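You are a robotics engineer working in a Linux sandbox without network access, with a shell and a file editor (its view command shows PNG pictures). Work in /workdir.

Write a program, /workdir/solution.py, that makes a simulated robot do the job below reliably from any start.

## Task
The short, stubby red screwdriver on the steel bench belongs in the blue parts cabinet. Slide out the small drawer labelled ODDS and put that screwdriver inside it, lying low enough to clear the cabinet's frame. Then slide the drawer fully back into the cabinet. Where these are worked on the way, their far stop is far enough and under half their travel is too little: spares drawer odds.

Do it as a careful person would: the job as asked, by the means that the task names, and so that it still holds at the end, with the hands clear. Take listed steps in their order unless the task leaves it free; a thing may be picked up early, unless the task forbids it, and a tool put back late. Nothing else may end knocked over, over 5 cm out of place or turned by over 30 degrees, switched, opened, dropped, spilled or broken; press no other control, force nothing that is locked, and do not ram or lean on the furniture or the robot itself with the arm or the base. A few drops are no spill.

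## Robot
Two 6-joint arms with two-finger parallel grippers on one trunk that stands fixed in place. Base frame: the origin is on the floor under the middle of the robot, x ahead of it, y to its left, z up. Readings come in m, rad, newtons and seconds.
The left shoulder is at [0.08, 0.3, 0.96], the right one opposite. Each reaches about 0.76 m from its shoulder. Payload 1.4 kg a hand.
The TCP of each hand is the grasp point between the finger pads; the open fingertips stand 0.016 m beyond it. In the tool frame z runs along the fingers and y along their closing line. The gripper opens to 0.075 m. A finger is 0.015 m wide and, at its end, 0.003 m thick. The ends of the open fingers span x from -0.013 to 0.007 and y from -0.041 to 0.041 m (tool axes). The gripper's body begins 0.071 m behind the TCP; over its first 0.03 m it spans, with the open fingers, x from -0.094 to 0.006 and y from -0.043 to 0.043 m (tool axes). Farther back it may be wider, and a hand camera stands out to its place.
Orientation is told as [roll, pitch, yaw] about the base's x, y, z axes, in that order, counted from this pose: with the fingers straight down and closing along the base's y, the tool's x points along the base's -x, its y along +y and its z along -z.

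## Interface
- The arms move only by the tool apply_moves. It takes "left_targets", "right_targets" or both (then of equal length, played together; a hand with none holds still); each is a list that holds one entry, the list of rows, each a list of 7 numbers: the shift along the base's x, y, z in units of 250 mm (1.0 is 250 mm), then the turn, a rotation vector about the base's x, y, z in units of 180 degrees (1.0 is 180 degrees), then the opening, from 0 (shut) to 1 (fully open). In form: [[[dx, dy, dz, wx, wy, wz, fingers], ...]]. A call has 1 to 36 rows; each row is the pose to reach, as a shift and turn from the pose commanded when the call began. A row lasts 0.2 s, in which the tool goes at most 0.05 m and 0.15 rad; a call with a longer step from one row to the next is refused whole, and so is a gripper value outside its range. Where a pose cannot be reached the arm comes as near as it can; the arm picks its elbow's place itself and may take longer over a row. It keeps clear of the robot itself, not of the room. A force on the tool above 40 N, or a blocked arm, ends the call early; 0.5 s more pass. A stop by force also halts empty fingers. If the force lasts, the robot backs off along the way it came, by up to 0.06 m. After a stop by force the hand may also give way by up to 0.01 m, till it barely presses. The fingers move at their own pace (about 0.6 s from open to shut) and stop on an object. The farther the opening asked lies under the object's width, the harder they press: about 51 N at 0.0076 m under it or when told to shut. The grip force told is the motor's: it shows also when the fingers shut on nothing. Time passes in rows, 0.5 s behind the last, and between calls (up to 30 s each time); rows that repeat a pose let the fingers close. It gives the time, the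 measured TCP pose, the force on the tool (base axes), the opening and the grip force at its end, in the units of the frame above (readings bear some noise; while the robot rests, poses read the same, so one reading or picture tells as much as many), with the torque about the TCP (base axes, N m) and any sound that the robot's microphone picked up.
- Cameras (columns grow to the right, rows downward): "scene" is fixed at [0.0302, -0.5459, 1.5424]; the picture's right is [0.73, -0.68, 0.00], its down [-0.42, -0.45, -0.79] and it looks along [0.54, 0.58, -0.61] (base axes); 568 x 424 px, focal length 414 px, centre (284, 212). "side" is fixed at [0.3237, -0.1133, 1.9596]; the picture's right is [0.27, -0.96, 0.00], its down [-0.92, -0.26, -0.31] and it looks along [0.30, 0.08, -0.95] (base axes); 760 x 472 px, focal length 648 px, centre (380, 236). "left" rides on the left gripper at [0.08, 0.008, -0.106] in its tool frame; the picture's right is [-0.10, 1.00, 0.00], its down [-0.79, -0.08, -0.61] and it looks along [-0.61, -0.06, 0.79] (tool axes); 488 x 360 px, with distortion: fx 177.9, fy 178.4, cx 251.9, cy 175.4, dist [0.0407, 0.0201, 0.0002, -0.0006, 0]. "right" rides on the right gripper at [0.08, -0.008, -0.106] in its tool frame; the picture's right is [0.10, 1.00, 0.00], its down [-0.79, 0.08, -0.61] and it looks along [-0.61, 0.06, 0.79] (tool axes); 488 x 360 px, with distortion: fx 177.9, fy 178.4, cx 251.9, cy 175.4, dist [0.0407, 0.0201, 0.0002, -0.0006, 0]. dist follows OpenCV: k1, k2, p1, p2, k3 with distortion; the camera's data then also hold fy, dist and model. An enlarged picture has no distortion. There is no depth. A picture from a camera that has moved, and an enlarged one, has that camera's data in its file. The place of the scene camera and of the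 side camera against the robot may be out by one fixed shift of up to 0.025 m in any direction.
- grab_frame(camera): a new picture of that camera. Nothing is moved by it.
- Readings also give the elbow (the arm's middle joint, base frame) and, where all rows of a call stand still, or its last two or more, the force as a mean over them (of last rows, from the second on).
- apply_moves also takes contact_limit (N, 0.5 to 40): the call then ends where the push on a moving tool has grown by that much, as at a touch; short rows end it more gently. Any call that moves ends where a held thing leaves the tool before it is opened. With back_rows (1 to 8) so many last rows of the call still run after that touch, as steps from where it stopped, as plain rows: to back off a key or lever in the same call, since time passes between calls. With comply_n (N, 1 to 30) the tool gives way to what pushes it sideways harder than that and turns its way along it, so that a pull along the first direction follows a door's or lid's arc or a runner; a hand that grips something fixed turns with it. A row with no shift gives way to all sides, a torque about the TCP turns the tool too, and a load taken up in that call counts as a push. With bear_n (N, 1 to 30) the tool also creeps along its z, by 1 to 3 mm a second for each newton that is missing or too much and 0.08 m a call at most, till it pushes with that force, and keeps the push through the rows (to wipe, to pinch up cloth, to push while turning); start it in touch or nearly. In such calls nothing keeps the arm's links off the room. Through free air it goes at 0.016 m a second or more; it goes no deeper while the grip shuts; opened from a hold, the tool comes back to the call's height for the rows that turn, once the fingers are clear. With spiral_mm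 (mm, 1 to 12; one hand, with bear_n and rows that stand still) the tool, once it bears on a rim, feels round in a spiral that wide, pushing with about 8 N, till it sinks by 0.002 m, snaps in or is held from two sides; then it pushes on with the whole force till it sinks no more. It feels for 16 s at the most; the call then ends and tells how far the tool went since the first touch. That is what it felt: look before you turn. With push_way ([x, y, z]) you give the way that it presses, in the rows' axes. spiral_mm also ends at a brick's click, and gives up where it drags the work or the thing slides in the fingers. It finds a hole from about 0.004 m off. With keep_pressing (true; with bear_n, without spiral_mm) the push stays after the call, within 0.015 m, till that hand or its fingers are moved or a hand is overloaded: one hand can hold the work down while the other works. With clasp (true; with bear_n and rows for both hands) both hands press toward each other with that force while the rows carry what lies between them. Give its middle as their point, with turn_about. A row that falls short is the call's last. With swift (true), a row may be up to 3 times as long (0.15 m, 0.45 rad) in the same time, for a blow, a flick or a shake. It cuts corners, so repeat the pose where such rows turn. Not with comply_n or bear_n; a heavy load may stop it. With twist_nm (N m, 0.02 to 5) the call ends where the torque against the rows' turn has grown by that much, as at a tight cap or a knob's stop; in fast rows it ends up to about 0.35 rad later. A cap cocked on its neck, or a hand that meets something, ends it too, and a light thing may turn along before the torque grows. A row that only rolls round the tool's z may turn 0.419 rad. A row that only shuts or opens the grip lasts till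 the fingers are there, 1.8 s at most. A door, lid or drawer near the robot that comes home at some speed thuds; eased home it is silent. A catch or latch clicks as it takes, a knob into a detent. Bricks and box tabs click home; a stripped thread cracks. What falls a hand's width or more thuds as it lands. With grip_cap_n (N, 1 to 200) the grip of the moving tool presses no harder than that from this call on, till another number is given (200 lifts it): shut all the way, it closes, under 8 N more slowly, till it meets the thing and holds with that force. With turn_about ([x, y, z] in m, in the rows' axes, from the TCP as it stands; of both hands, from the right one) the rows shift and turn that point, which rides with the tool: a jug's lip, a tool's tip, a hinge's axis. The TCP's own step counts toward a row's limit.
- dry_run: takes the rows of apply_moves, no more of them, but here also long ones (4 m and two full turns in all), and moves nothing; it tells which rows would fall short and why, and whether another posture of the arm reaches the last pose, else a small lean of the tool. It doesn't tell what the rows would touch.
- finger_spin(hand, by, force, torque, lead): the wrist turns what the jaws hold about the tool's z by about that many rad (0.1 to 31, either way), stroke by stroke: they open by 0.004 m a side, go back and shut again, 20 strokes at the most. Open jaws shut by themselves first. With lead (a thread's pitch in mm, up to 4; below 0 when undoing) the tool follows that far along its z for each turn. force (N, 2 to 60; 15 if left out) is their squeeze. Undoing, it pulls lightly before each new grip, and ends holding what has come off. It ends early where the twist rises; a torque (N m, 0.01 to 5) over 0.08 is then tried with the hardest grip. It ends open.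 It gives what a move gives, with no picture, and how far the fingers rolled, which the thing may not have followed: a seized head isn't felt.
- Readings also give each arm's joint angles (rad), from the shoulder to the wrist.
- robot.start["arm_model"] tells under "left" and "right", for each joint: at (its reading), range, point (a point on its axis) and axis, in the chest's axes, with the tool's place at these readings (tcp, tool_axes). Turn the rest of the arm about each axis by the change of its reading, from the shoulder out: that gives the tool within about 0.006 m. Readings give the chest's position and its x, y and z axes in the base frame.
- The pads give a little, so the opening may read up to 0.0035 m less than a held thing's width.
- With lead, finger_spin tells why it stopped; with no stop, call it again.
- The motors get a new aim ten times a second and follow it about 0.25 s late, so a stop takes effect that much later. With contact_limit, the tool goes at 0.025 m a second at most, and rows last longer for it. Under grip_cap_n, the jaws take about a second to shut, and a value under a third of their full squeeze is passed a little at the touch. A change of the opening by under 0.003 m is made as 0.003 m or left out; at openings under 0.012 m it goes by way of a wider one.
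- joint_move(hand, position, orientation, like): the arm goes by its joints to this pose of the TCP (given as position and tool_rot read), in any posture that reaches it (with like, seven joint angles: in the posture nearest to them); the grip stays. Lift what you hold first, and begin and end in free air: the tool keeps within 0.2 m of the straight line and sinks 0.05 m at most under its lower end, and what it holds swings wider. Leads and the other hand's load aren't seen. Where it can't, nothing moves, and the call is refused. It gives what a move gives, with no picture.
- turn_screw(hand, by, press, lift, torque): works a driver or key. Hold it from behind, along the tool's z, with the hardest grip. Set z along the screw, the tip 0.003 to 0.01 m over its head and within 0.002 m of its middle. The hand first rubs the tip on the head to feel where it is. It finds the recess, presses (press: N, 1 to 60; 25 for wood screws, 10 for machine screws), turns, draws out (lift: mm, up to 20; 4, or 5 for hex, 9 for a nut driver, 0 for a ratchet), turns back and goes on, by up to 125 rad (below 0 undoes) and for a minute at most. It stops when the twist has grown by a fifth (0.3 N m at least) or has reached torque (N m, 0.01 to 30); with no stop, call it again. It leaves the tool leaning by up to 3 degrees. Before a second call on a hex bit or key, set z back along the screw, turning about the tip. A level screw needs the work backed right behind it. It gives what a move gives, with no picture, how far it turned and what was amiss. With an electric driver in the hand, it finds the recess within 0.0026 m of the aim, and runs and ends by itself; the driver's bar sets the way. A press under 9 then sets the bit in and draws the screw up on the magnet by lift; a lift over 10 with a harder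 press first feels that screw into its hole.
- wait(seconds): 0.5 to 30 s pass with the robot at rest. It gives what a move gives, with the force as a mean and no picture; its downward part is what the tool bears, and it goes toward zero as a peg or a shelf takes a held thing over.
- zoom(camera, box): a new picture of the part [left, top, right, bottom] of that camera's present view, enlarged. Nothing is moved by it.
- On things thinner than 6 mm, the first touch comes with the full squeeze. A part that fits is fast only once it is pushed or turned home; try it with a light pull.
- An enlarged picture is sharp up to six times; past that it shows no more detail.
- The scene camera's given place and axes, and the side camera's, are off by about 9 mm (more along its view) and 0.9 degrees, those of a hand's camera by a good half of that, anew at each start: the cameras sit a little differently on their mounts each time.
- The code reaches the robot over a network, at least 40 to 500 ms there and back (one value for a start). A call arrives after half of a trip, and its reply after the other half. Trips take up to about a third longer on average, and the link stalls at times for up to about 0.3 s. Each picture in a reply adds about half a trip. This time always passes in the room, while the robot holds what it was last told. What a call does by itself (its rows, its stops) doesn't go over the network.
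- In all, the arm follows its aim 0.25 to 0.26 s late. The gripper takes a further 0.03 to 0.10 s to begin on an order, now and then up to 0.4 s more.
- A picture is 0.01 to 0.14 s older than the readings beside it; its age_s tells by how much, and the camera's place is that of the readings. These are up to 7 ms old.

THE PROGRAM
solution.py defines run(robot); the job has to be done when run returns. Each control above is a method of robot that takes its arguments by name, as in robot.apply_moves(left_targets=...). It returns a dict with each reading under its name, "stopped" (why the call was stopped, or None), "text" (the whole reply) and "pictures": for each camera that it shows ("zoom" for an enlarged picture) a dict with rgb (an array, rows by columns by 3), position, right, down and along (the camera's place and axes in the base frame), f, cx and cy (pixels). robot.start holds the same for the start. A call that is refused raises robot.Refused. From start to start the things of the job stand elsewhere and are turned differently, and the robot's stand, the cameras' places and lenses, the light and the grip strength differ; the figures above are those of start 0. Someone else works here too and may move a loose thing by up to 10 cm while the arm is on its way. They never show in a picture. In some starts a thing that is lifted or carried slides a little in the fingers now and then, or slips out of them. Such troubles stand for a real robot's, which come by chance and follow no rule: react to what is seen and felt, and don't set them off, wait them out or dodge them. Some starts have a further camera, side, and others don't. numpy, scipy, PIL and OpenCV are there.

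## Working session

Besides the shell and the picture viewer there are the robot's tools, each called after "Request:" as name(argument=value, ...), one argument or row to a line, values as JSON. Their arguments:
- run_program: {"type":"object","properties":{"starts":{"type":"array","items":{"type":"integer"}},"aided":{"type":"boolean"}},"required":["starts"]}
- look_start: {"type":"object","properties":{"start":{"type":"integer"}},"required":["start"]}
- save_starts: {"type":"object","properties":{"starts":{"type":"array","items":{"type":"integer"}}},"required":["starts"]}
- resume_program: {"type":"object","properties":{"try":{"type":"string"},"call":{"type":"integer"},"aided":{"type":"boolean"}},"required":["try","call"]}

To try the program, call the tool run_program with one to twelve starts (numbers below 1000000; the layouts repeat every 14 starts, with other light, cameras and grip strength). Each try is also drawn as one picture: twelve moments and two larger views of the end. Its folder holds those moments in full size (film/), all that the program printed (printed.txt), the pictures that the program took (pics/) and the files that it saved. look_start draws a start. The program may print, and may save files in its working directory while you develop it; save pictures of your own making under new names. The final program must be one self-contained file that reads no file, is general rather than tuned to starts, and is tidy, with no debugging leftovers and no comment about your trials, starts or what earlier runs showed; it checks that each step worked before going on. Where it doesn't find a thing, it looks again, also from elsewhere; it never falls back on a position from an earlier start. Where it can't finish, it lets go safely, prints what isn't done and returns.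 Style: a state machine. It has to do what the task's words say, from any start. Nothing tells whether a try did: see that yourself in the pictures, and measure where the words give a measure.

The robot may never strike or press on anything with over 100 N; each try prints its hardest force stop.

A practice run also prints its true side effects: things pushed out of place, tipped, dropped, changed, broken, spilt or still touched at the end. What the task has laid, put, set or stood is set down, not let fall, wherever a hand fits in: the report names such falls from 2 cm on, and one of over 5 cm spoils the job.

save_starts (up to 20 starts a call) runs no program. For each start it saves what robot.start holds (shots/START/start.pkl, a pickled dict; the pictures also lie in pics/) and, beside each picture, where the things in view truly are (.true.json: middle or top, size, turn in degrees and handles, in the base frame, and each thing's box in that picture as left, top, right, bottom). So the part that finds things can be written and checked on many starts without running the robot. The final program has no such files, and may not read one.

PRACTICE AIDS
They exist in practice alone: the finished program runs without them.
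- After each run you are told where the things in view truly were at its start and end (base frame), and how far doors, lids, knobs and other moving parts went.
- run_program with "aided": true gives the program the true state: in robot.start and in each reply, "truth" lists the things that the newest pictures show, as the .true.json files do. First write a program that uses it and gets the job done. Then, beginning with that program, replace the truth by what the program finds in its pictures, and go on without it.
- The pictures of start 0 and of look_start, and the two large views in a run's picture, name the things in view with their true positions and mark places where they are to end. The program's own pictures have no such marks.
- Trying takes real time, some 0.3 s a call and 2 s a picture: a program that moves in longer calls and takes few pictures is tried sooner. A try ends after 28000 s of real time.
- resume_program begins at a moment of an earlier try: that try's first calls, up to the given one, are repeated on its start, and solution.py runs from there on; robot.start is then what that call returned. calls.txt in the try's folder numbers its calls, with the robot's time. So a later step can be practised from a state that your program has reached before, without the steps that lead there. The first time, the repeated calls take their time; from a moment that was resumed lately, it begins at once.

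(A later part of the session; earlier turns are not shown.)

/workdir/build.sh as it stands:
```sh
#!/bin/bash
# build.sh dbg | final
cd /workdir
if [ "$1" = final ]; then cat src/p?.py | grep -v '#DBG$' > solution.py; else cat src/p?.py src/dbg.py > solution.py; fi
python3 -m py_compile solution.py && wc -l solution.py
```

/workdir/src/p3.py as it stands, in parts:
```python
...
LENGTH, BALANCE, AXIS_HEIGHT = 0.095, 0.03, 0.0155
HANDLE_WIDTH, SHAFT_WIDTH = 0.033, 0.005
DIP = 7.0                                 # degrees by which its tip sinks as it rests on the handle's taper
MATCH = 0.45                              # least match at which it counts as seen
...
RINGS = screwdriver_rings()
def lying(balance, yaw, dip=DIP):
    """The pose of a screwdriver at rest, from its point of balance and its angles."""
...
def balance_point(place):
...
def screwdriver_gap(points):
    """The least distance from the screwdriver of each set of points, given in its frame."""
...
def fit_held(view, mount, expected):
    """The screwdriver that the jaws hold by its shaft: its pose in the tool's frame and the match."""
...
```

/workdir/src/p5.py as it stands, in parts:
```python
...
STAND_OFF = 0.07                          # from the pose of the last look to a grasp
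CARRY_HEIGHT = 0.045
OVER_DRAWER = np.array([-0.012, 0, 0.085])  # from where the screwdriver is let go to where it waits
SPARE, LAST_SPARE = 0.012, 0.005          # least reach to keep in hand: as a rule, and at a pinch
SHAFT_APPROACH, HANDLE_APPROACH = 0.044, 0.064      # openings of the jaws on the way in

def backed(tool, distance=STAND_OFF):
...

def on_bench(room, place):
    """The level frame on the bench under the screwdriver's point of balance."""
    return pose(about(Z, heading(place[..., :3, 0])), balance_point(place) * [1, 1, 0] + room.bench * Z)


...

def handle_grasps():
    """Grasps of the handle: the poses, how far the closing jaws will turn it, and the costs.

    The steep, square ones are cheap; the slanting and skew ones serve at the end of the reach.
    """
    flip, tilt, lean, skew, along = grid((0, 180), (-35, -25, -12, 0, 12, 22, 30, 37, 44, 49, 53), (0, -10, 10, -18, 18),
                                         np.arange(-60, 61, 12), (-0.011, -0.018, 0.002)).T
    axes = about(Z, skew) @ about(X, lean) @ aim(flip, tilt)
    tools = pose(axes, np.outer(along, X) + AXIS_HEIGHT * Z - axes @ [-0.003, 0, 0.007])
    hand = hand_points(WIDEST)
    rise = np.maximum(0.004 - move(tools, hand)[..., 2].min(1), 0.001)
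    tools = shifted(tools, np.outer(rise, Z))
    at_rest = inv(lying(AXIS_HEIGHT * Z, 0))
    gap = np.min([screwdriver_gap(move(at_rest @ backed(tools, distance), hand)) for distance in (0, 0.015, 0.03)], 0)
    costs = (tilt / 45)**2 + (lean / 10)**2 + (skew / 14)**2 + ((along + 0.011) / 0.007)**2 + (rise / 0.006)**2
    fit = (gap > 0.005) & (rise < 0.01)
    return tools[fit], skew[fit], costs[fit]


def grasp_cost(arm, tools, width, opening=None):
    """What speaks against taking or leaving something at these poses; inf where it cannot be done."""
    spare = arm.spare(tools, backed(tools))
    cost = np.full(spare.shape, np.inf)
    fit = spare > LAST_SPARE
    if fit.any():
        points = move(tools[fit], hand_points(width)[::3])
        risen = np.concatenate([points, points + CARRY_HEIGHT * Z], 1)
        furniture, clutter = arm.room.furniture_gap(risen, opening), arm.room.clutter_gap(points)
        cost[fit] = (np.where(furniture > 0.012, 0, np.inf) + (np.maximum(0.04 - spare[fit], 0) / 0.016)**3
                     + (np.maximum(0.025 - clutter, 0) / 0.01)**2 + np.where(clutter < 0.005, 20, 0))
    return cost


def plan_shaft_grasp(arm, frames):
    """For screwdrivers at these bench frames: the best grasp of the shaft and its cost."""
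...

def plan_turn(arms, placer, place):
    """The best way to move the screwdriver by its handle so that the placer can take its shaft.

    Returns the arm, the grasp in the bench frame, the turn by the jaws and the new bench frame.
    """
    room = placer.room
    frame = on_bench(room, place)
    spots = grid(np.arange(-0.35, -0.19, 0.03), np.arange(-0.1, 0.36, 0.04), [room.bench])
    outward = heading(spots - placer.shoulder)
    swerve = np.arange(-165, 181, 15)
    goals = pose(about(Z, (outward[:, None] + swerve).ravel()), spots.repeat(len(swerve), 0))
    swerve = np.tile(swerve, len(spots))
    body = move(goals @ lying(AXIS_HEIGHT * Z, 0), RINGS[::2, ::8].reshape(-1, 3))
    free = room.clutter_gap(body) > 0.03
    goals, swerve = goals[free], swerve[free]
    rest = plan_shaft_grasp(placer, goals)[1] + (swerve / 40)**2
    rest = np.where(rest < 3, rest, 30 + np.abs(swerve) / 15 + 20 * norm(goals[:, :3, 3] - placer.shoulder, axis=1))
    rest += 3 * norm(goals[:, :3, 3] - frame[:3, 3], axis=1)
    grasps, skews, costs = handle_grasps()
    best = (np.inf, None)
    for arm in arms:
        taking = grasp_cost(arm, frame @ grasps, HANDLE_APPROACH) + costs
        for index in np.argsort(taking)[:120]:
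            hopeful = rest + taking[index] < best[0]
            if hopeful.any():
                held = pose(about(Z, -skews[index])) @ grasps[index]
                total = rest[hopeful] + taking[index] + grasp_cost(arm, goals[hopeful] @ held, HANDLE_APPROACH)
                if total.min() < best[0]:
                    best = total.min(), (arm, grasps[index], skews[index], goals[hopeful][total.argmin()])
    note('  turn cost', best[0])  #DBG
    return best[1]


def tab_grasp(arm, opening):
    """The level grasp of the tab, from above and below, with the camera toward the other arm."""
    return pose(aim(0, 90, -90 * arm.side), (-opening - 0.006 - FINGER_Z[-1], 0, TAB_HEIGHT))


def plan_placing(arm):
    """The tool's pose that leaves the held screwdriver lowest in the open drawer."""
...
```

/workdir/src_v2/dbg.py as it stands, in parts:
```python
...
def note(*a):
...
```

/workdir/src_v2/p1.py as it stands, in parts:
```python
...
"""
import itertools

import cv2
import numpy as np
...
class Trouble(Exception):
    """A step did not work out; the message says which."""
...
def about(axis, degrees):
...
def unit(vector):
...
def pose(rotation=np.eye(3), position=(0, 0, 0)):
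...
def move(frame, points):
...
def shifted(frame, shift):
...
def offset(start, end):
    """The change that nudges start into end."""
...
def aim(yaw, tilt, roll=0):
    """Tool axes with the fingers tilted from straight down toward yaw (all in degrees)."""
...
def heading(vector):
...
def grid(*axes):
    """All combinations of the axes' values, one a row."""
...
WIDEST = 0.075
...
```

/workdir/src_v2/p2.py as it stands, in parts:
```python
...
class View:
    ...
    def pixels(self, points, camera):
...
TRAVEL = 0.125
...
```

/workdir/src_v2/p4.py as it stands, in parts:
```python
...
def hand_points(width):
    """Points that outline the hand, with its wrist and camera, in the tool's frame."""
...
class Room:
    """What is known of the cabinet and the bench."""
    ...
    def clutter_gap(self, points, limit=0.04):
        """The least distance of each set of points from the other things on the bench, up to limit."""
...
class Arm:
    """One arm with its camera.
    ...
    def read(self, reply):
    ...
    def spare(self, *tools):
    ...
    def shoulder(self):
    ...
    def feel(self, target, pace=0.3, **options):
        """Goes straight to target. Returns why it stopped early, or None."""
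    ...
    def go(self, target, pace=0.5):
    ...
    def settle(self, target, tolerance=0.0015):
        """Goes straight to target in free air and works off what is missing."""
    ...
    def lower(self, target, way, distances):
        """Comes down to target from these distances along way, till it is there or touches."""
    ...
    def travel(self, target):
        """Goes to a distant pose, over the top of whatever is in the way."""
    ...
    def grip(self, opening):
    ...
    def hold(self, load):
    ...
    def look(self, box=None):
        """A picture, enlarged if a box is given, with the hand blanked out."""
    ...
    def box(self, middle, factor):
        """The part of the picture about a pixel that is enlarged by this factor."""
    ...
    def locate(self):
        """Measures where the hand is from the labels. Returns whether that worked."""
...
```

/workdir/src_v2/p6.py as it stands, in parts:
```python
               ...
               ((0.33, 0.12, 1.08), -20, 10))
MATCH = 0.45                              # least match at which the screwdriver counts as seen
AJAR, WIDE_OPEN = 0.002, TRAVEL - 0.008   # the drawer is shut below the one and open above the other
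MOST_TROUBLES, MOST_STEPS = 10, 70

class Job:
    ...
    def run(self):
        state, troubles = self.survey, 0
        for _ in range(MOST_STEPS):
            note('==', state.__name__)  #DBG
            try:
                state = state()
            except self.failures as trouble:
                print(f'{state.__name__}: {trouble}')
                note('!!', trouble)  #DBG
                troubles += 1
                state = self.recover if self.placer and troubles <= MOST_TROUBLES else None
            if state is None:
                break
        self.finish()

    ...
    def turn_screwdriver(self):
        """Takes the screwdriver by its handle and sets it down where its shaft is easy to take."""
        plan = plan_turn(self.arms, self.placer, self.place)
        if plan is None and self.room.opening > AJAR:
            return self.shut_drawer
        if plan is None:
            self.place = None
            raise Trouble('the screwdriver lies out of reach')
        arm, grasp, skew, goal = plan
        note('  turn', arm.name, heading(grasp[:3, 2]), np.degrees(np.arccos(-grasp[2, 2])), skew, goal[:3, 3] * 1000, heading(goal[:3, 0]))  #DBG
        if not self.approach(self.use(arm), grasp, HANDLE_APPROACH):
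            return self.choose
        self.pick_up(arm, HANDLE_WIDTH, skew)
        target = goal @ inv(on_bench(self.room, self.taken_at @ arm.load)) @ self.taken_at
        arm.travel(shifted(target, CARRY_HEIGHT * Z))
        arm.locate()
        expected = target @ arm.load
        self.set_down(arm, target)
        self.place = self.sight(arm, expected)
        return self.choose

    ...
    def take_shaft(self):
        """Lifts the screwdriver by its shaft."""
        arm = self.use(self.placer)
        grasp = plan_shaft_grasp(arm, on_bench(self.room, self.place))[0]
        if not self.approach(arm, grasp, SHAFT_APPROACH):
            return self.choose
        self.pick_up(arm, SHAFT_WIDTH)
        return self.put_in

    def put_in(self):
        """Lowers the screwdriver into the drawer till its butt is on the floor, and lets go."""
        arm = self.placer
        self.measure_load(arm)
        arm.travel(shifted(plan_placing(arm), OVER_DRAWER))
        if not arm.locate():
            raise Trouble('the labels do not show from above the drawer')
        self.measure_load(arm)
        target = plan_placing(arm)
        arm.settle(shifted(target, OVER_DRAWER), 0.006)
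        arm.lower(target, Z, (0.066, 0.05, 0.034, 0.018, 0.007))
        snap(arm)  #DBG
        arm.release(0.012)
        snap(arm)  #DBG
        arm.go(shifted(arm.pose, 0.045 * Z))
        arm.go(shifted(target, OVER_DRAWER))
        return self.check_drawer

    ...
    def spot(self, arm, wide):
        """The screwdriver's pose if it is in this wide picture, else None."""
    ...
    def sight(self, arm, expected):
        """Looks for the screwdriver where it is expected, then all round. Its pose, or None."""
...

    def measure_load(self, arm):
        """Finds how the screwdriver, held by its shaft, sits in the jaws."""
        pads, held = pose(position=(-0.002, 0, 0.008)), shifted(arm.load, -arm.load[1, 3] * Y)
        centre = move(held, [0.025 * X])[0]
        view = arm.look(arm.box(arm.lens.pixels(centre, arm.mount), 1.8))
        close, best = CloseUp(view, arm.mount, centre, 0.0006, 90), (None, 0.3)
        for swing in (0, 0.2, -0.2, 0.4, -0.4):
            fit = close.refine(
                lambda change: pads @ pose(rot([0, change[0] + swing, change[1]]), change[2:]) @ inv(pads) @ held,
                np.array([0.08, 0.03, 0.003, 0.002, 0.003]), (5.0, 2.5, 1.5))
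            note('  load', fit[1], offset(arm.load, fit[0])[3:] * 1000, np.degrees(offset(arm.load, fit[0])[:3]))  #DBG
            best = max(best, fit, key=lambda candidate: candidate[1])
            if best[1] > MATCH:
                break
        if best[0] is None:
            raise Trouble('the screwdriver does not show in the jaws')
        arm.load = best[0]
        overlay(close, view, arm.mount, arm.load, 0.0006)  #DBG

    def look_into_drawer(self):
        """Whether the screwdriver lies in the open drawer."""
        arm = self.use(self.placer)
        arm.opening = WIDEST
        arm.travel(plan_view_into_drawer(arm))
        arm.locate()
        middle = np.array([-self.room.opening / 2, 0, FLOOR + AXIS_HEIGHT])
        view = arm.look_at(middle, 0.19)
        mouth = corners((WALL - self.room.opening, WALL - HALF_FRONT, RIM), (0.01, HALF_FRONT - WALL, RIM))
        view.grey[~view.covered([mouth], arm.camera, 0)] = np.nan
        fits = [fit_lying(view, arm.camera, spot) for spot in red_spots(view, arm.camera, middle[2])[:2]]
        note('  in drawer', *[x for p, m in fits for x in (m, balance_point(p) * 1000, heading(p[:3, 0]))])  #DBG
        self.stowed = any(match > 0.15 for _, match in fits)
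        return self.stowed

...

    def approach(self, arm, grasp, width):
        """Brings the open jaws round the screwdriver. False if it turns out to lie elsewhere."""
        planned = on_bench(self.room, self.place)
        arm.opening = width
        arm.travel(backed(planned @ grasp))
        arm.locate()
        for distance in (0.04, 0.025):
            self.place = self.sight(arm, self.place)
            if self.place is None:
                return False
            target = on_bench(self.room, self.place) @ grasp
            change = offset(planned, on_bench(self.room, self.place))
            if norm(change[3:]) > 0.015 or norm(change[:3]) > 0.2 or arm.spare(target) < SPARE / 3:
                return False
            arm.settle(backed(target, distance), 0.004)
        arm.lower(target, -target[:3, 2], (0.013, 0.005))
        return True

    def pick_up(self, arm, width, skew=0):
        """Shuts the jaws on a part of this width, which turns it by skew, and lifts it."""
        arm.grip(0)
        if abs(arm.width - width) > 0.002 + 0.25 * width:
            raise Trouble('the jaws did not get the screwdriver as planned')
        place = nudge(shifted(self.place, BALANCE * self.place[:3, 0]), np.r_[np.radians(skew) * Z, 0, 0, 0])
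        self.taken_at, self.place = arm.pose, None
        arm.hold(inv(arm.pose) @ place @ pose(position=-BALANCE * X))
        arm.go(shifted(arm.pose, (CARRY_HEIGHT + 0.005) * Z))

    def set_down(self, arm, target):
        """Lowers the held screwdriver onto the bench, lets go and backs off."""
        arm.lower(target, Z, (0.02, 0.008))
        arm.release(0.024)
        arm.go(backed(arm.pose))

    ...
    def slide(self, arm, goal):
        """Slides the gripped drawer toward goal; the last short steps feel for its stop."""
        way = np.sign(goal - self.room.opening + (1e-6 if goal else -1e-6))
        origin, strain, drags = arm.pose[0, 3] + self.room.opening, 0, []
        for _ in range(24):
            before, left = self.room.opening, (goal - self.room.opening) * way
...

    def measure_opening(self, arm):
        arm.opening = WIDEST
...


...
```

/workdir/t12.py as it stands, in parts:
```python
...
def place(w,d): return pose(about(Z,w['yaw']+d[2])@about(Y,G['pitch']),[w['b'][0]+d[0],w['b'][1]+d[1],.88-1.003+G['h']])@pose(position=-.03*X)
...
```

View /workdir/v/a.png

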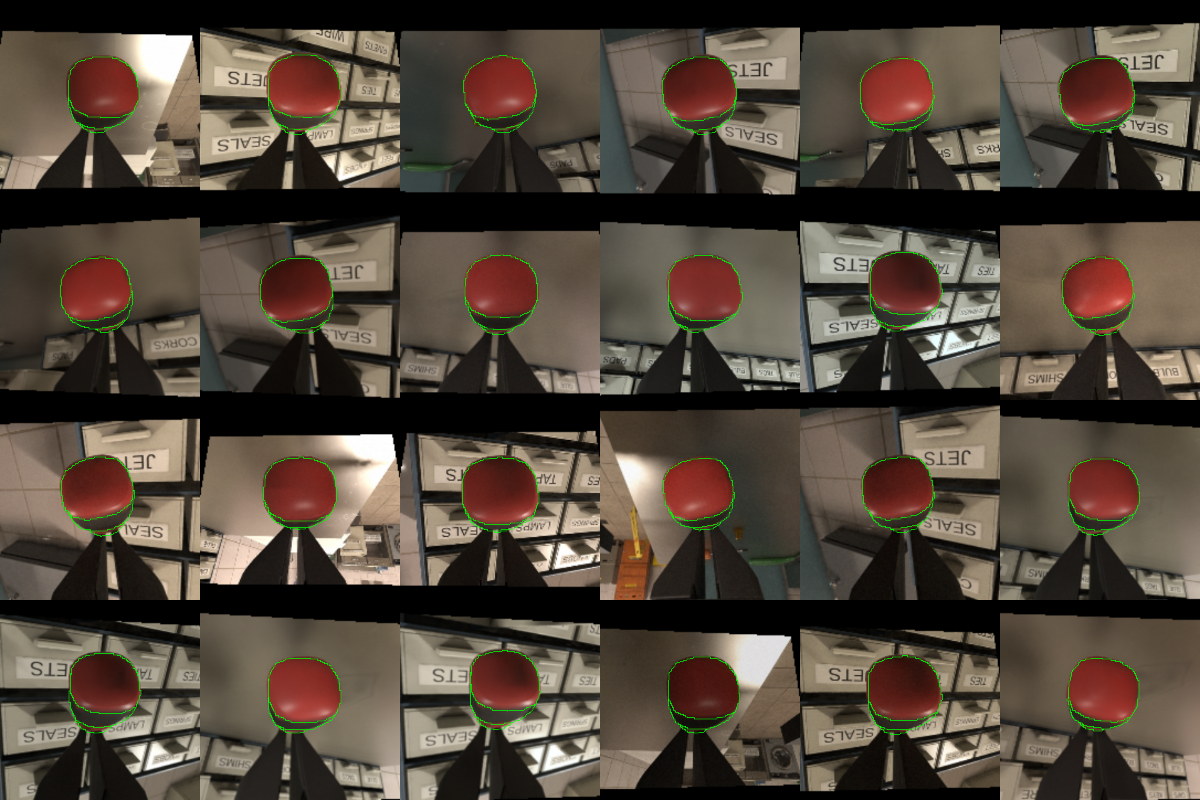

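```bash
cd /workdir && python3 - <<'E'
p=open('src/p5.py').read()
old=p[p.index('def handle_grasps'):p.index('def grasp_cost')]
new='''def handle_grasps():
    """Grasps of the handle: the poses, how far the closing jaws will turn it, and the costs.

    Those of one row hold it alike once the jaws are shut. The steep, square ones are cheap;
    the slanting and skew ones serve at the end of the reach.
    """
    flip, tilt, lean = grid((0, 180), (-35, -25, -12, 0, 12, 22, 30, 37, 44, 49, 53), (0, -10, 10, -18, 18)).T[..., None]
    skew, along = grid(np.arange(-60, 61, 12), (-0.011, -0.018, 0.002)).T
    axes = about(Z, skew) @ (about(X, lean[:, 0]) @ aim(flip[:, 0], tilt[:, 0]))[:, None]
    tools = pose(axes, np.outer(along, X) + AXIS_HEIGHT * Z - axes @ [-0.003, 0, 0.007])
    hand = hand_points(WIDEST)
    rise = np.maximum(0.004 - move(tools, hand)[..., 2].min(-1), 0.001)
    tools = shifted(tools, rise[..., None] * Z)
    at_rest = inv(lying(AXIS_HEIGHT * Z, 0))
    gap = np.min([screwdriver_gap(move(at_rest @ backed(tools, distance), hand)) for distance in (0, 0.015, 0.03)], 0)
    costs = (tilt / 45)**2 + (lean / 10)**2 + (skew / 14)**2 + ((along + 0.011) / 0.007)**2 + (rise / 0.006)**2
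    return tools, skew, np.where((gap > 0.005) & (rise < 0.01), costs, np.inf)


'''
p=p.replace(old,new)
old=p[p.index('def plan_turn'):p.index('def tab_grasp')]
new='''def plan_turn(arms, placer, place):
    """The best way to move the screwdriver by its handle so that the placer can take its shaft.

    Returns the arm, the grasp in the bench frame, the turn by the jaws and the new bench frame.
    """
    room, frame = placer.room, on_bench(placer.room, place)
    x, y, swerve = grid(np.arange(-0.32, -0.19, 0.03), np.arange(-0.1, 0.36, 0.04), np.arange(-165, 181, 15)).T
    spots = np.c_[x, y, 0 * x + room.bench]
    goals = pose(about(Z, heading(spots - placer.shoulder) + swerve), spots)
    radius = norm(spots - placer.shoulder, axis=1)
    rest = plan_shaft_grasp(placer, goals)[1] + (swerve / 40)**2
    rest = np.where(rest < 3, rest, 30 + np.abs(swerve) / 15 + 20 * radius)     # it will take another turn
    rest += 3 * norm(spots - frame[:3, 3], axis=1) + ((x + 0.26) / 0.06)**2
    rest[room.clutter_gap(move(goals @ lying(AXIS_HEIGHT * Z, 0), RINGS[::2, ::8].reshape(-1, 3))) < 0.03] = np.inf
    grasps, skews, costs = handle_grasps()
    best = (np.inf, None)
    for arm in arms:
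        taking = grasp_cost(arm, frame @ grasps, WIDEST) + costs
        for row in np.argsort(taking.min(1)):
            column = taking[row].argmin()
            hopeful = np.flatnonzero(rest + taking[row, column] < best[0])
            if not len(hopeful):
                break
            leaving = goals[hopeful] @ pose(about(Z, -skews[column])) @ grasps[row, column]
            total = rest[hopeful] + taking[row, column] + grasp_cost(arm, leaving, WIDEST)
            total[arm.spare(shifted(leaving, CARRY_HEIGHT * Z)) < SPARE] = np.inf
            if total.min() < best[0]:
                best = total.min(), (arm, grasps[row, column], skews[column], goals[hopeful[total.argmin()]])
    note('  turn cost', best[0])  #DBG
    return best[1]


'''
p=p.replace(old,new)
p=p.replace("SHAFT_APPROACH, HANDLE_APPROACH = 0.044, 0.064      # openings of the jaws on the way in","SHAFT_APPROACH = 0.044                    # opening of the jaws on the way to the shaft")
p=p.replace('''def on_bench(room''','''def overlooking(arm, grasp, distance):
    """The tool backed off a grasp, and raised if need be till its camera looks down on the spot."""
    tool = backed(grasp, distance)
    ray = (tool @ arm.mount)[:3, 3] - grasp[:3, 3]
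    return shifted(tool, max(0.38 * norm(ray[:2]) - ray[2], 0) * Z)


def drawn_in(arm, tool, distance):
    """The tool moved level toward its shoulder."""
    return shifted(tool, distance * unit((arm.shoulder - tool[:3, 3]) * [1, 1, 0]))


def on_bench(room''')
open('src/p5.py','w').write(p)

p=open('src/p3.py').read()
p=p.replace("HANDLE_WIDTH, SHAFT_WIDTH = 0.033, 0.005\n","HANDLE_WIDTHS, SHAFT_WIDTHS = (0.022, 0.06), (0.002, 0.008)     # what the jaws read, least and most\n")
open('src/p3.py','w').write(p)

p=open('src/p6.py').read()
p=p.replace("MATCH = 0.45                              # least match at which the screwdriver counts as seen\n","")
p=p.replace("AJAR, WIDE_OPEN = 0.002, TRAVEL - 0.008   #","AJAR, WIDE_OPEN = 0.0015, TRAVEL - 0.008  #")
p=p.replace("MOST_TROUBLES, MOST_STEPS = 10, 70","MOST_REPEATS, MOST_STEPS = 4, 80")
p=p.replace('''        state, troubles = self.survey, 0
''','''        state, troubles = self.survey, Counter()
''')
p=p.replace('''                troubles += 1
                state = self.recover if self.placer and troubles <= MOST_TROUBLES else None
''','''                troubles[state.__name__] += 1
                state = self.recover if self.placer and troubles[state.__name__] <= MOST_REPEATS else None
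''')
p=p.replace("grasp, HANDLE_APPROACH):","grasp, WIDEST):").replace("self.pick_up(arm, HANDLE_WIDTH, skew)","self.pick_up(arm, HANDLE_WIDTHS, skew)").replace("self.pick_up(arm, SHAFT_WIDTH)","self.pick_up(arm, SHAFT_WIDTHS)")
p=p.replace('''        arm.travel(shifted(plan_placing(arm), OVER_DRAWER))
''','''        hover = shifted(plan_placing(arm), OVER_DRAWER)
        arm.travel(drawn_in(arm, hover, 0.09))
        arm.go(hover, 1.0)
''')
old=p[p.index("    def measure_load"):p.index("    def look_into_drawer")]
new='''    def measure_load(self, arm):
        """Finds how the screwdriver, held by its shaft, sits in the jaws."""
        view = arm.look(arm.box(arm.lens.pixels(move(arm.load, [0.025 * X])[0], arm.mount), 1.8))
        load, match = fit_held(view, arm.mount, arm.load)
        note('  load', match, offset(arm.load, load)[3:] * 1000, np.degrees(offset(arm.load, load)[:3]))  #DBG
        if match < 0.3:
            raise Trouble('the screwdriver does not show in the jaws')
        arm.load = load

'''
p=p.replace(old,new)
old=p[p.index("    def approach"):p.index("    def set_down")]
new='''    def approach(self, arm, grasp, width):
        """Brings the open jaws round the screwdriver. False if it turns out to lie elsewhere."""
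        planned = on_bench(self.room, self.place)
        arm.opening = width
        arm.travel(overlooking(arm, planned @ grasp, STAND_OFF))
        arm.locate()
        for last_look in (False, True):
            self.place = self.sight(arm, self.place)
            if self.place is None:
                return False
            target = on_bench(self.room, self.place) @ grasp
            change = offset(planned, on_bench(self.room, self.place))
            if norm(change[3:]) > 0.015 or norm(change[:3]) > 0.2 or arm.spare(target) < 0:
                return False
            arm.settle(backed(target, 0.028) if last_look else overlooking(arm, target, 0.04), 0.004)
        arm.lower(target, -target[:3, 2], (0.015, 0.006))
        return True

    def pick_up(self, arm, widths, skew=0):
        """Shuts the jaws on a part of these widths, which turns it by skew, and lifts it."""
        arm.grip(0)
        note('  gripped', arm.width)  #DBG
        if not widths[0] < arm.width < widths[1]:
            raise Trouble('the jaws did not get the screwdriver as planned')
        held = lying(balance_point(self.place), heading(self.place[:3, 0]) + skew)
        self.taken_at, self.place = arm.pose, None
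        arm.hold(inv(arm.pose) @ held)
        raised = shifted(arm.pose, (CARRY_HEIGHT + 0.005) * Z)
        arm.go(drawn_in(arm, raised, max(0.025 - arm.spare(raised), 0)))

'''
p=p.replace(old,new)
old=p[p.index("        for _ in range(24):"):p.index("    def measure_opening")]
new='''        for _ in range(30):
            before = self.room.opening
            step = np.clip((goal - before) * way - 0.004, 0.001, 0.04)
            stopped = arm.feel(shifted(arm.pose, -way * step * X), 0.25)
            self.room.opening = origin - arm.pose[0, 3]
            note('  slide', step * 1000, self.room.opening * 1000, arm.pose[1:3, 3] * 1000, arm.force, arm.width, stopped)  #DBG
            gained, left = (self.room.opening - before) * way, (goal - self.room.opening) * way
            strain = strain + step - gained if gained < 0.6 * step else 0
            drags.append(arm.force[0] * way)
            at_stop = left < 0.002 and (drags[-1] > max(np.median(drags[:3]), 5) + 6 or strain > 0.004)
            if stopped or at_stop or arm.width < 0.002 or left < -0.005:
                break
        self.room.opening = np.clip(self.room.opening, 0, TRAVEL)

'''
p=p.replace(old,new)
open('src/p6.py','w').write(p)
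p=open('src/p1.py').read()
p=p.replace("import itertools\n","import itertools\nfrom collections import Counter\n")
open('src/p1.py','w').write(p)
E
grep -h slide runs/00[78]_*/log.txt | awk '$3>119 || $3<3' | cut -c1-90 | head -60
cat > t13.py <<'E'
from dev import *
import dev,time,sys; dev.note=lambda *a:None
class Fake:
    start=pickle.load(open('shots/0/start.pkl','rb')); Refused=KeyError
def sim(o,xy,yaw,noz):
    o=np.array(o); room=Room(); room.cells=grid(range(6),range(-1,4)); arms=[Arm(Fake,n,room) for n in('left','right')]
    for a in arms: a.errors[6:9]=-o
    room.clutter=np.array([*noz,.89])-o+grid((-.01,0,.01),(-.01,0,.01),[0])
    placer=max(arms,key=lambda a:a.spare(tab_grasp(a,0))); pl=lying(np.array([*xy,.8955])-o,yaw); out=[]
    for n in range(4):
        if plan_shaft_grasp(placer,on_bench(room,pl))[1]<=4: return out
        p=plan_turn(arms,placer,pl)
        if p is None: return out+['NONE']
        arm,g,sk,goal=p; out.append(f"{arm.name[0]} tilt{np.degrees(np.arccos(-g[2,2])):.0f} sk{sk} ->{(goal[:2,3]*1000).round()} {heading(goal[:3,0]):.0f}")
        pl=lying(goal[:3,3]+AXIS_HEIGHT*Z,heading(goal[:3,0]))
    return out+['LOOP']
A0,A,B,C=[.751,-.183,1.003],[.751,.018,1.003],[.801,-.133,1.003],[.801,-.083,1.003]
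for o,xy,yaw in [(A0,(.565,.058),152),(A,(.588,.057),-57),(A,(.559,.139),-68),(B,(.631,-.073),37),(A,(.635,.187),-17),(B,(.479,-.015),-99),(C,(.542,.077),-1),(A,(.522,.203),13),(B,(.468,.069),79),(A,(.543,.072),-151),(B,(.496,-.079),24),(B,(.569,-.022),19),(B,(.493,.142),177),(B,(.632,.007),29),(B,(.668,-.079),78),(B,(.664,-.003),9)]+[(B,(.675,0),y) for y in range(0,360,45)]+[(A,(.45,.3),y) for y in range(0,360,90)]+[(B,(.45,.2),y) for y in range(0,360,90)]+[(B,(.6,.25),y) for y in range(0,360,90)]:
    t=time.time(); r=sim(o,xy,yaw,(o[0]-.251,o[1]-.037)); print(xy,yaw,r,round(time.time()-t,1))
E
python3 t13.py
```

```text
  slide 6.127 120.862 [ -0.8 -25.4] [ 7.7  3.3 -1.5] 0.006 None
  slide 1.5 121.378 [ -1.2 -25.6] [7.8 2.5 0.2] 0.006 None
  slide 1.5 123.658 [ -1.1 -25.5] [ 6.   2.1 -0.2] 0.006 None
  slide 1.5 125.355 [ -1.  -25.7] [ 7.   1.9 -0.3] 0.006 None
  slide 1.5 125.555 [ -1.  -25.5] [10.3  2.7 -0.2] 0.006 None
  slide 1.5 125.655 [ -1.1 -25.5] [11.7  2.5  1.1] 0.006 None
  slide 1.5 125.86 [ -0.4 -25.3] [14.4  3.4 -0.1] 0.006 None
  slide 1.5 126.274 [  0.  -25.3] [17.8  3.   0.2] 0.006 None
  slide 1.5 1.487 [  1.2 -22. ] [-9.1 -1.   2. ] 0.006 None
  slide 1.5 -0.421 [  1.3 -22. ] [-7.7 -0.8  1.3] 0.006 None
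  slide 1.5 -0.621 [  1.2 -22. ] [-11.   -2.5   2. ] 0.006 None
  slide 1.5 -0.824 [  1.2 -22.3] [-15.1  -2.3   1.6] 0.006 None
  slide 1.5 -1.227 [  1.2 -22.6] [-22.3  -3.3   1.1] 0.006 None
  slide 4.711 121.115 [ -0.5 -24.6] [ 8.2 -4.6  0.5] 0.006 None
  slide 1.5 122.913 [ -0.4 -24.7] [ 8.4 -5.   0.2] 0.006 None
  slide 1.5 124.712 [ -0.3 -24.7] [ 6.5 -5.  -0.3] 0.006 None
  slide 1.5 126.627 [ -0.7 -24.4] [ 9.7 -4.4  0.6] 0.006 None
  slide 1.5 126.909 [ -1.2 -24.3] [12.1 -6.8  0.5] 0.006 None
  slide 1.5 127.108 [ -1.2 -24.4] [14.  -7.4 -0.9] 0.006 None
  slide 1.5 127.31 [ -1.4 -24.2] [17.2 -9.8  0.5] 0.006 None
  slide 1.5 127.413 [ -1.5 -24. ] [ 19.4 -11.1   0.3] 0.006 None
  slide 1.5 0.934 [ -0.1 -22.4] [-9.8  5.5  0. ] 0.006 None
  slide 1.5 0.179 [  0.6 -22.7] [-15.3   7.    2.2] 0.006 None
  slide 1.5 -0.124 [  1.  -22.9] [-21.6   9.4   1.6] 0.006 None
  slide 7.503 121.078 [ -3.3 -25.5] [ 6.7 -3.9  1.1] 0.006 None
  slide 1.5 122.373 [ -3.3 -25.7] [ 6.2 -5.  -0.1] 0.006 None
  slide 1.5 124.17 [ -3.  -25.4] [ 6.8 -4.1 -0.8] 0.006 None
  slide 1.5 125.367 [ -3.  -25.5] [ 9.6 -5.4  0.2] 0.006 None
  slide 1.5 125.765 [ -3.6 -25.5] [11.1 -6.2 -0.6] 0.006 None
  slide 1.5 126.067 [ -3.8 -25.3] [13.5 -8.1 -0.2] 0.006 None
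  slide 1.5 126.369 [ -4.1 -25.1] [18.9 -9.7 -0.1] 0.006 None
  slide 1.5 2.433 [ -0.1 -22.4] [-8.   4.5  1.5] 0.006 None
  slide 1.5 0.819 [ -0.2 -22.4] [-10.1   4.2   0.6] 0.006 None
  slide 1.5 0.015 [ -0.2 -22.9] [-15.9   6.6   1.2] 0.006 None
  slide 1.5 -0.086 [ -0.1 -23. ] [-18.8   7.4   1.4] 0.006 None
  slide 5.383 120.784 [ -1.6 -25.1] [ 5.5 -4.   0.2] 0.006 None
  slide 1.5 122.816 [ -2.8 -25.3] [ 6.  -4.   0.7] 0.006 None
  slide 1.5 124.299 [ -2.8 -24.9] [ 7.  -3.3  0.1] 0.006 None
  slide 1.5 125.592 [ -2.7 -25. ] [ 7.8 -4.1 -0.5] 0.006 None
  slide 1.5 125.997 [ -3.1 -25.1] [ 9.7 -4.7 -0.5] 0.006 None
  slide 1.5 126.196 [ -3.1 -24.9] [13.7 -7.2  0.8] 0.006 None
  slide 1.5 126.398 [ -3.3 -24.9] [15.4 -7.3  0.7] 0.006 None
  slide 1.5 126.497 [ -3.2 -24.8] [18.1 -9.5  0.3] 0.006 None
  slide 1.5 1.658 [ -0.5 -23.2] [-8.4  3.9  0.7] 0.006 None
  slide 1.5 0.743 [ -0.5 -23.3] [-13.8   6.    0.5] 0.006 None
  slide 1.5 0.241 [ -0.3 -23.6] [-22.6  10.8   0.8] 0.006 None
  slide 6.644 121.652 [  1.1 -25.2] [7.4 1.9 0.5] 0.006 None
  slide 1.5 123.256 [  1.1 -25.4] [8.2 1.9 0.4] 0.006 None
  slide 1.5 124.152 [  1.2 -25.2] [ 8.1  1.6 -0.1] 0.006 None
  slide 1.5 125.652 [  1.3 -25.2] [9.3 2.7 0.8] 0.006 None
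  slide 1.5 125.854 [  1.5 -25.2] [10.2  2.8 -0.5] 0.006 None
  slide 1.5 125.95 [  1.2 -25. ] [15.   4.4  0.3] 0.006 None
  slide 1.5 126.256 [  1.7 -25.1] [18.6  4.5  0.6] 0.006 None
  slide 1.5 2.896 [  0.  -23.3] [-11.   -1.    0.8] 0.006 None
  slide 1.5 0.7 [ -0.1 -24. ] [-18.1  -3.6   2.4] 0.006 None
  slide 1.5 -0.196 [ -0.  -23.9] [-16.3  -3.7   1.7] 0.006 None
  slide 1.5 -0.694 [  0.1 -24.2] [-28.   -5.4   1.8] 0.006 None
  slide 5.103 120.712 [  1.3 -25.3] [7.5 2.4 0.7] 0.006 None
  slide 1.5 121.915 [  1.4 -25.3] [7.4 3.3 0.6] 0.006 None
  slide 1.5 124.019 [  1.5 -25.3] [6.5 3.1 0.2] 0.006 None
(0.565, 0.058) 152 ['l tilt37 sk0.0 ->[-290.  180.] 82'] 0.4
(0.588, 0.057) -57 ['l tilt37 sk0.0 ->[-260.   60.] -27'] 0.3
(0.559, 0.139) -68 ['l tilt37 sk0.0 ->[-260.  140.] -18'] 0.3
(0.631, -0.073) 37 ['r tilt44 sk-12.0 ->[-260.   60.] 10'] 0.3
(0.635, 0.187) -17 ['l tilt37 sk0.0 ->[-260.  180.] -13'] 0.3
(0.479, -0.015) -99 ['l tilt49 sk0.0 ->[-290.  100.] 16'] 0.3
(0.542, 0.077) -1 ['l tilt37 sk0.0 ->[-290.  100.] 20'] 0.3
(0.522, 0.203) 13 [] 0.0
(0.468, 0.069) 79 [] 0.0
(0.543, 0.072) -151 ['r tilt44 sk0.0 ->[-320.   20.] -80'] 0.4
(0.496, -0.079) 24 [] 0.0
(0.569, -0.022) 19 ['r tilt37 sk0.0 ->[-260.  100.] 29'] 0.3
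(0.493, 0.142) 177 ['l tilt49 sk0.0 ->[-320.  140.] 81'] 0.3
(0.632, 0.007) 29 ['r tilt49 sk0.0 ->[-260.  100.] 29'] 0.3
(0.668, -0.079) 78 ['r tilt50 sk-24.0 ->[-260.   60.] 10'] 0.3
(0.664, -0.003) 9 ['r tilt53 sk12.0 ->[-260.  100.] 29'] 0.3
(0.675, 0) 0 ['r tilt53 sk12.0 ->[-260.  100.] 29'] 0.3
(0.675, 0) 45 ['r tilt53 sk-12.0 ->[-260.  100.] 29'] 0.3
(0.675, 0) 90 ['r tilt53 sk-48.0 ->[-260.  100.] 29'] 0.3
(0.675, 0) 135 ['l tilt53 sk12.0 ->[-320.  140.] 81'] 0.3
(0.675, 0) 180 ['l tilt53 sk-24.0 ->[-320.  140.] 81'] 0.3
(0.675, 0) 225 ['l tilt53 sk-60.0 ->[-320.  140.] 81'] 0.3
(0.675, 0) 270 ['l tilt53 sk48.0 ->[-260.   60.] 10'] 0.3
(0.675, 0) 315 ['l tilt53 sk12.0 ->[-260.  100.] 14'] 0.3
(0.45, 0.3) 0 [] 0.0
(0.45, 0.3) 90 [] 0.0
(0.45, 0.3) 180 ['l tilt16 sk-60.0 ->[-320.  300.] 63'] 0.4
(0.45, 0.3) 270 [] 0.0
(0.45, 0.2) 0 ['l tilt37 sk0.0 ->[-290.  140.] 19'] 0.3
(0.45, 0.2) 90 ['r tilt49 sk-12.0 ->[-290.  100.] 31'] 0.3
(0.45, 0.2) 180 ['l tilt49 sk0.0 ->[-320.  140.] 81'] 0.3
(0.45, 0.2) 270 ['l tilt37 sk12.0 ->[-290.  140.] 19'] 0.3
(0.6, 0.25) 0 ['l tilt37 sk0.0 ->[-290.  140.] 19'] 0.3
(0.6, 0.25) 90 ['l tilt27 sk12.0 ->[-320.  140.] 66'] 0.3
(0.6, 0.25) 180 ['l tilt49 sk0.0 ->[-320.  140.] 81'] 0.3
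(0.6, 0.25) 270 ['l tilt49 sk24.0 ->[-290.  100.] 16'] 0.3
```

```bash
cd /workdir && ./build.sh dbg
```

```text
1506 solution.py
```

Request:
run_program(
  starts=[17,19,23,31,33,41],
)

```text
start 17: the program ran to its end; ended at 192 s after 134 calls; force stops 0; side effects: none; picture: runs/009_start17/film.png
truly, at the start (base frame, m): spares drawer odds middle [0.873, -0.133, 0.984], slid to 0.0 (shut 0.0, open 0.125); stubby screwdriver middle [0.631, -0.073, 0.896], turned 37.0 degrees; cross screwdriver middle [0.5, -0.301, 0.895], turned 20.0 degrees; rinse nozzle middle [0.55, -0.17, 0.89], turned 132.0 degrees; parts drawer middle [0.538, -0.39, 0.758], slid to 0.0 (shut 0.0, open 0.384); tool drawer middle [0.538, 0.15, 0.758], slid to 0.0 (shut 0.0, open 0.384)
truly, at the end (base frame, m): spares drawer odds middle [0.872, -0.133, 0.984], slid to 0.0004 (shut 0.0, open 0.125); stubby screwdriver middle [0.894, -0.112, 0.983], turned 21.0 degrees; cross screwdriver middle [0.5, -0.301, 0.895], turned 20.0 degrees; rinse nozzle middle [0.55, -0.17, 0.89], turned 132.0 degrees; parts drawer middle [0.538, -0.39, 0.758], slid to 0.0 (shut 0.0, open 0.384); tool drawer middle [0.538, 0.15, 0.758], slid to 0.0 (shut 0.0, open 0.384)
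truly, parts that move: spares drawer odds slides from 0 (shut) to 125 (open) mm: 0 at the start, 0 to 125 on the way, 0.4 at the end; parts drawer slides from 0 (shut) to 384 (open) mm: 0 at the start, 0 to 0 on the way, 0 at the end; tool drawer slides from 0 (shut) to 384 (open) mm: 0 at the start, 0 to 0 on the way, 0 at the end; spares drawer washers slides from 0 (shut) to 125 (open) mm: 0 at the start, 0 to 0 on the way, 0 at the end; spares drawer springs slides from 0 (shut) to 125 (open) mm: 0 at the start, 0 to 0 on the way, 0 at the end; spares drawer pins slides from 0 (shut) to 125 (open) mm: 0 at the start, 0 to 0 on the way, 0 at the end; spares drawer ties slides from 0 (shut) to 125 (open) mm: 0 at the start, 0 to 0 on the way, 0 at the end; spares drawer feet slides from 0 (shut) to 125 (open) mm: 0 at the start, 0 to 0 on the way, 0 at the end
Done: the screwdriver lies in the ODDS drawer, and the drawer is shut.

start 19: the program ran to its end; ended at 243 s after 165 calls; force stops 0; side effects: none; picture: runs/009_start19/film.png
truly, at the start (base frame, m): spares drawer odds middle [0.873, -0.133, 0.984], slid to 0.0 (shut 0.0, open 0.125); stubby screwdriver middle [0.479, -0.015, 0.896], turned -99.0 degrees; cross screwdriver middle [0.5, -0.465, 0.895], turned 20.0 degrees; rinse nozzle middle [0.55, -0.17, 0.89], turned 132.0 degrees; parts drawer middle [0.538, -0.39, 0.758], slid to 0.0 (shut 0.0, open 0.384); tool drawer middle [0.538, 0.15, 0.758], slid to 0.0 (shut 0.0, open 0.384)
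truly, at the end (base frame, m): spares drawer odds middle [0.872, -0.133, 0.984], slid to 0.0003 (shut 0.0, open 0.125); stubby screwdriver middle [0.881, -0.096, 0.981], turned 14.0 degrees; cross screwdriver middle [0.5, -0.465, 0.895], turned 20.0 degrees; rinse nozzle middle [0.55, -0.17, 0.89], turned 132.0 degrees; parts drawer middle [0.538, -0.39, 0.758], slid to 0.0 (shut 0.0, open 0.384)
truly, parts that move: spares drawer odds slides from 0 (shut) to 125 (open) mm: 0 at the start, 0 to 125 on the way, 0.3 at the end; parts drawer slides from 0 (shut) to 384 (open) mm: 0 at the start, 0 to 0 on the way, 0 at the end; tool drawer slides from 0 (shut) to 384 (open) mm: 0 at the start, 0 to 0 on the way, 0 at the end; spares drawer washers slides from 0 (shut) to 125 (open) mm: 0 at the start, 0 to 0 on the way, 0 at the end; spares drawer springs slides from 0 (shut) to 125 (open) mm: 0 at the start, 0 to 0 on the way, 0 at the end; spares drawer pins slides from 0 (shut) to 125 (open) mm: 0 at the start, 0 to 0 on the way, 0 at the end; spares drawer feet slides from 0 (shut) to 125 (open) mm: 0 at the start, 0 to 0 on the way, 0 at the end; spares drawer ties slides from 0 (shut) to 125 (open) mm: 0 at the start, 0 to 0 on the way, 0 at the end
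Done: the screwdriver lies in the ODDS drawer, and the drawer is shut.

start 23: the program ran to its end; ended at 204 s after 130 calls; force stops 0; side effects: none; picture: runs/009_start23/film.png
truly, at the start (base frame, m): spares drawer odds middle [0.823, 0.018, 0.984], slid to 0.0 (shut 0.0, open 0.125); stubby screwdriver middle [0.543, 0.072, 0.896], turned -151.0 degrees; cross screwdriver middle [0.491, -0.22, 0.895], turned 20.0 degrees; tool drawer middle [0.488, 0.3, 0.758], slid to 0.0 (shut 0.0, open 0.384); parts drawer middle [0.488, -0.24, 0.758], slid to 0.0 (shut 0.0, open 0.384); rinse nozzle middle [0.5, -0.02, 0.89], turned 132.0 degrees
truly, at the end (base frame, m): spares drawer odds middle [0.823, 0.018, 0.984], slid to -0.0 (shut 0.0, open 0.125); stubby screwdriver middle [0.852, 0.016, 0.983], turned -20.0 degrees; cross screwdriver middle [0.491, -0.22, 0.895], turned 20.0 degrees; tool drawer middle [0.488, 0.3, 0.758], slid to 0.0 (shut 0.0, open 0.384); parts drawer middle [0.488, -0.24, 0.758], slid to 0.0 (shut 0.0, open 0.384); rinse nozzle middle [0.5, -0.02, 0.89], turned 132.0 degrees
truly, parts that move: spares drawer odds slides from 0 (shut) to 125 (open) mm: 0 at the start, 0 to 125 on the way, -0 at the end; tool drawer slides from 0 (shut) to 384 (open) mm: 0 at the start, 0 to 0 on the way, 0 at the end; parts drawer slides from 0 (shut) to 384 (open) mm: 0 at the start, 0 to 0 on the way, 0 at the end; spares drawer lamps slides from 0 (shut) to 125 (open) mm: 0 at the start, 0 to 0 on the way, 0 at the end; spares drawer tape slides from 0 (shut) to 125 (open) mm: 0 at the start, 0 to 0 on the way, 0 at the end; spares drawer springs slides from 0 (shut) to 125 (open) mm: 0 at the start, 0 to 0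 on the way, 0 at the end; spares drawer o-rings slides from 0 (shut) to 125 (open) mm: 0 at the start, 0 to 0 on the way, 0 at the end; spares drawer ties slides from 0 (shut) to 125 (open) mm: 0 at the start, 0 to 0 on the way, 0 at the end
Done: the screwdriver lies in the ODDS drawer, and the drawer is shut.

start 31: the program ran to its end; ended at 211 s after 125 calls; force stops 0; side effects: none; picture: runs/009_start31/film.png
truly, at the start (base frame, m): spares drawer odds middle [0.873, -0.133, 0.984], slid to 0.0 (shut 0.0, open 0.125); stubby screwdriver middle [0.631, -0.073, 0.896], turned 37.0 degrees; cross screwdriver middle [0.5, -0.301, 0.895], turned 20.0 degrees; rinse nozzle middle [0.55, -0.17, 0.89], turned 132.0 degrees; parts drawer middle [0.538, -0.39, 0.758], slid to 0.0 (shut 0.0, open 0.384); tool drawer middle [0.538, 0.15, 0.758], slid to 0.0 (shut 0.0, open 0.384)
truly, at the end (base frame, m): spares drawer odds middle [0.872, -0.133, 0.984], slid to 0.0004 (shut 0.0, open 0.125); stubby screwdriver middle [0.889, -0.096, 0.982], turned 14.0 degrees; cross screwdriver middle [0.5, -0.301, 0.895], turned 20.0 degrees; rinse nozzle middle [0.55, -0.17, 0.89], turned 132.0 degrees; parts drawer middle [0.538, -0.39, 0.758], slid to 0.0 (shut 0.0, open 0.384); tool drawer middle [0.538, 0.15, 0.758], slid to 0.0 (shut 0.0, open 0.384)
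truly, parts that move: spares drawer odds slides from 0 (shut) to 125 (open) mm: 0 at the start, 0 to 125 on the way, 0.4 at the end; parts drawer slides from 0 (shut) to 384 (open) mm: 0 at the start, 0 to 0 on the way, 0 at the end; tool drawer slides from 0 (shut) to 384 (open) mm: 0 at the start, 0 to 0 on the way, 0 at the end; spares drawer washers slides from 0 (shut) to 125 (open) mm: 0 at the start, 0 to 0 on the way, 0 at the end; spares drawer pins slides from 0 (shut) to 125 (open) mm: 0 at the start, 0 to 0 on the way, 0 at the end; spares drawer springs slides from 0 (shut) to 125 (open) mm: 0 at the start, 0 to 0 on the way, 0 at the end; spares drawer ties slides from 0 (shut) to 125 (open) mm: 0 at the start, 0 to 0 on the way, 0 at the end; spares drawer seals slides from 0 (shut) to 125 (open) mm: 0 at the start, 0 to 0 on the way, 0 at the end
Done: the screwdriver lies in the ODDS drawer, and the drawer is shut.

start 33: the program ran to its end; ended at 255 s after 134 calls; force stops 0; side effects: none; picture: runs/009_start33/film.png
truly, at the start (base frame, m): spares drawer odds middle [0.873, -0.133, 0.984], slid to 0.0 (shut 0.0, open 0.125); stubby screwdriver middle [0.479, -0.015, 0.896], turned -99.0 degrees; cross screwdriver middle [0.5, -0.465, 0.895], turned 20.0 degrees; rinse nozzle middle [0.55, -0.17, 0.89], turned 132.0 degrees; parts drawer middle [0.538, -0.39, 0.758], slid to 0.0 (shut 0.0, open 0.384); tool drawer middle [0.538, 0.15, 0.758], slid to 0.0 (shut 0.0, open 0.384)
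truly, at the end (base frame, m): spares drawer odds middle [0.872, -0.133, 0.984], slid to 0.0009 (shut 0.0, open 0.125); stubby screwdriver middle [0.881, -0.097, 0.981], turned 12.0 degrees; spares drawer odds top [0.869, -0.132, 0.966], turned -90.0 degrees; cross screwdriver middle [0.5, -0.465, 0.895], turned 20.0 degrees; rinse nozzle middle [0.55, -0.17, 0.89], turned 132.0 degrees; parts drawer middle [0.538, -0.39, 0.758], slid to 0.0 (shut 0.0, open 0.384); tool drawer middle [0.538, 0.15, 0.758], slid to 0.0 (shut 0.0, open 0.384)
truly, parts that move: spares drawer odds slides from 0 (shut) to 125 (open) mm: 0 at the start, 0 to 125 on the way, 0.9 at the end; parts drawer slides from 0 (shut) to 384 (open) mm: 0 at the start, 0 to 0 on the way, 0 at the end; tool drawer slides from 0 (shut) to 384 (open) mm: 0 at the start, 0 to 0 on the way, 0 at the end; spares drawer washers slides from 0 (shut) to 125 (open) mm: 0 at the start, 0 to 0 on the way, 0 at the end; spares drawer springs slides from 0 (shut) to 125 (open) mm: 0 at the start, 0 to 0 on the way, 0 at the end; spares drawer pins slides from 0 (shut) to 125 (open) mm: 0 at the start, 0 to 0 on the way, 0 at the end; spares drawer feet slides from 0 (shut) to 125 (open) mm: 0 at the start, 0 to 0 on the way, 0 at the end; spares drawer seals slides from 0 (shut) to 125 (open) mm: 0 at the start, 0 to 0 on the way, 0 at the end
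Done: the screwdriver lies in the ODDS drawer, and the drawer is shut.

start 41: the program ran to its end; ended at 205 s after 136 calls; force stops 0; side effects: none; picture: runs/009_start41/film.png
truly, at the start (base frame, m): spares drawer odds middle [0.873, -0.133, 0.984], slid to 0.0 (shut 0.0, open 0.125); stubby screwdriver middle [0.632, 0.007, 0.896], turned 29.0 degrees; cross screwdriver middle [0.5, -0.272, 0.895], turned 20.0 degrees; rinse nozzle middle [0.55, -0.17, 0.89], turned 132.0 degrees; parts drawer middle [0.538, -0.39, 0.758], slid to 0.0 (shut 0.0, open 0.384); tool drawer middle [0.538, 0.15, 0.758], slid to 0.0 (shut 0.0, open 0.384)
truly, at the end (base frame, m): spares drawer odds middle [0.872, -0.133, 0.984], slid to 0.0003 (shut 0.0, open 0.125); stubby screwdriver middle [0.879, -0.096, 0.981], turned 14.0 degrees; cross screwdriver middle [0.5, -0.272, 0.895], turned 20.0 degrees; rinse nozzle middle [0.55, -0.17, 0.89], turned 132.0 degrees; parts drawer middle [0.538, -0.39, 0.758], slid to 0.0 (shut 0.0, open 0.384); tool drawer middle [0.538, 0.15, 0.758], slid to 0.0 (shut 0.0, open 0.384)
truly, parts that move: spares drawer odds slides from 0 (shut) to 125 (open) mm: 0 at the start, 0 to 125 on the way, 0.3 at the end; parts drawer slides from 0 (shut) to 384 (open) mm: 0 at the start, 0 to 0 on the way, 0 at the end; tool drawer slides from 0 (shut) to 384 (open) mm: 0 at the start, 0 to 0 on the way, 0 at the end; spares drawer washers slides from 0 (shut) to 125 (open) mm: 0 at the start, 0 to 0 on the way, 0 at the end; spares drawer springs slides from 0 (shut) to 125 (open) mm: 0 at the start, 0 to 0 on the way, 0 at the end; spares drawer pins slides from 0 (shut) to 125 (open) mm: 0 at the start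, 0 to 0 on the way, 0 at the end; spares drawer feet slides from 0 (shut) to 125 (open) mm: 0 at the start, 0 to 0 on the way, 0 at the end; spares drawer ties slides from 0 (shut) to 125 (open) mm: 0 at the start, 0 to 0 on the way, 0 at the end
Done: the screwdriver lies in the ODDS drawer, and the drawer is shut.
```

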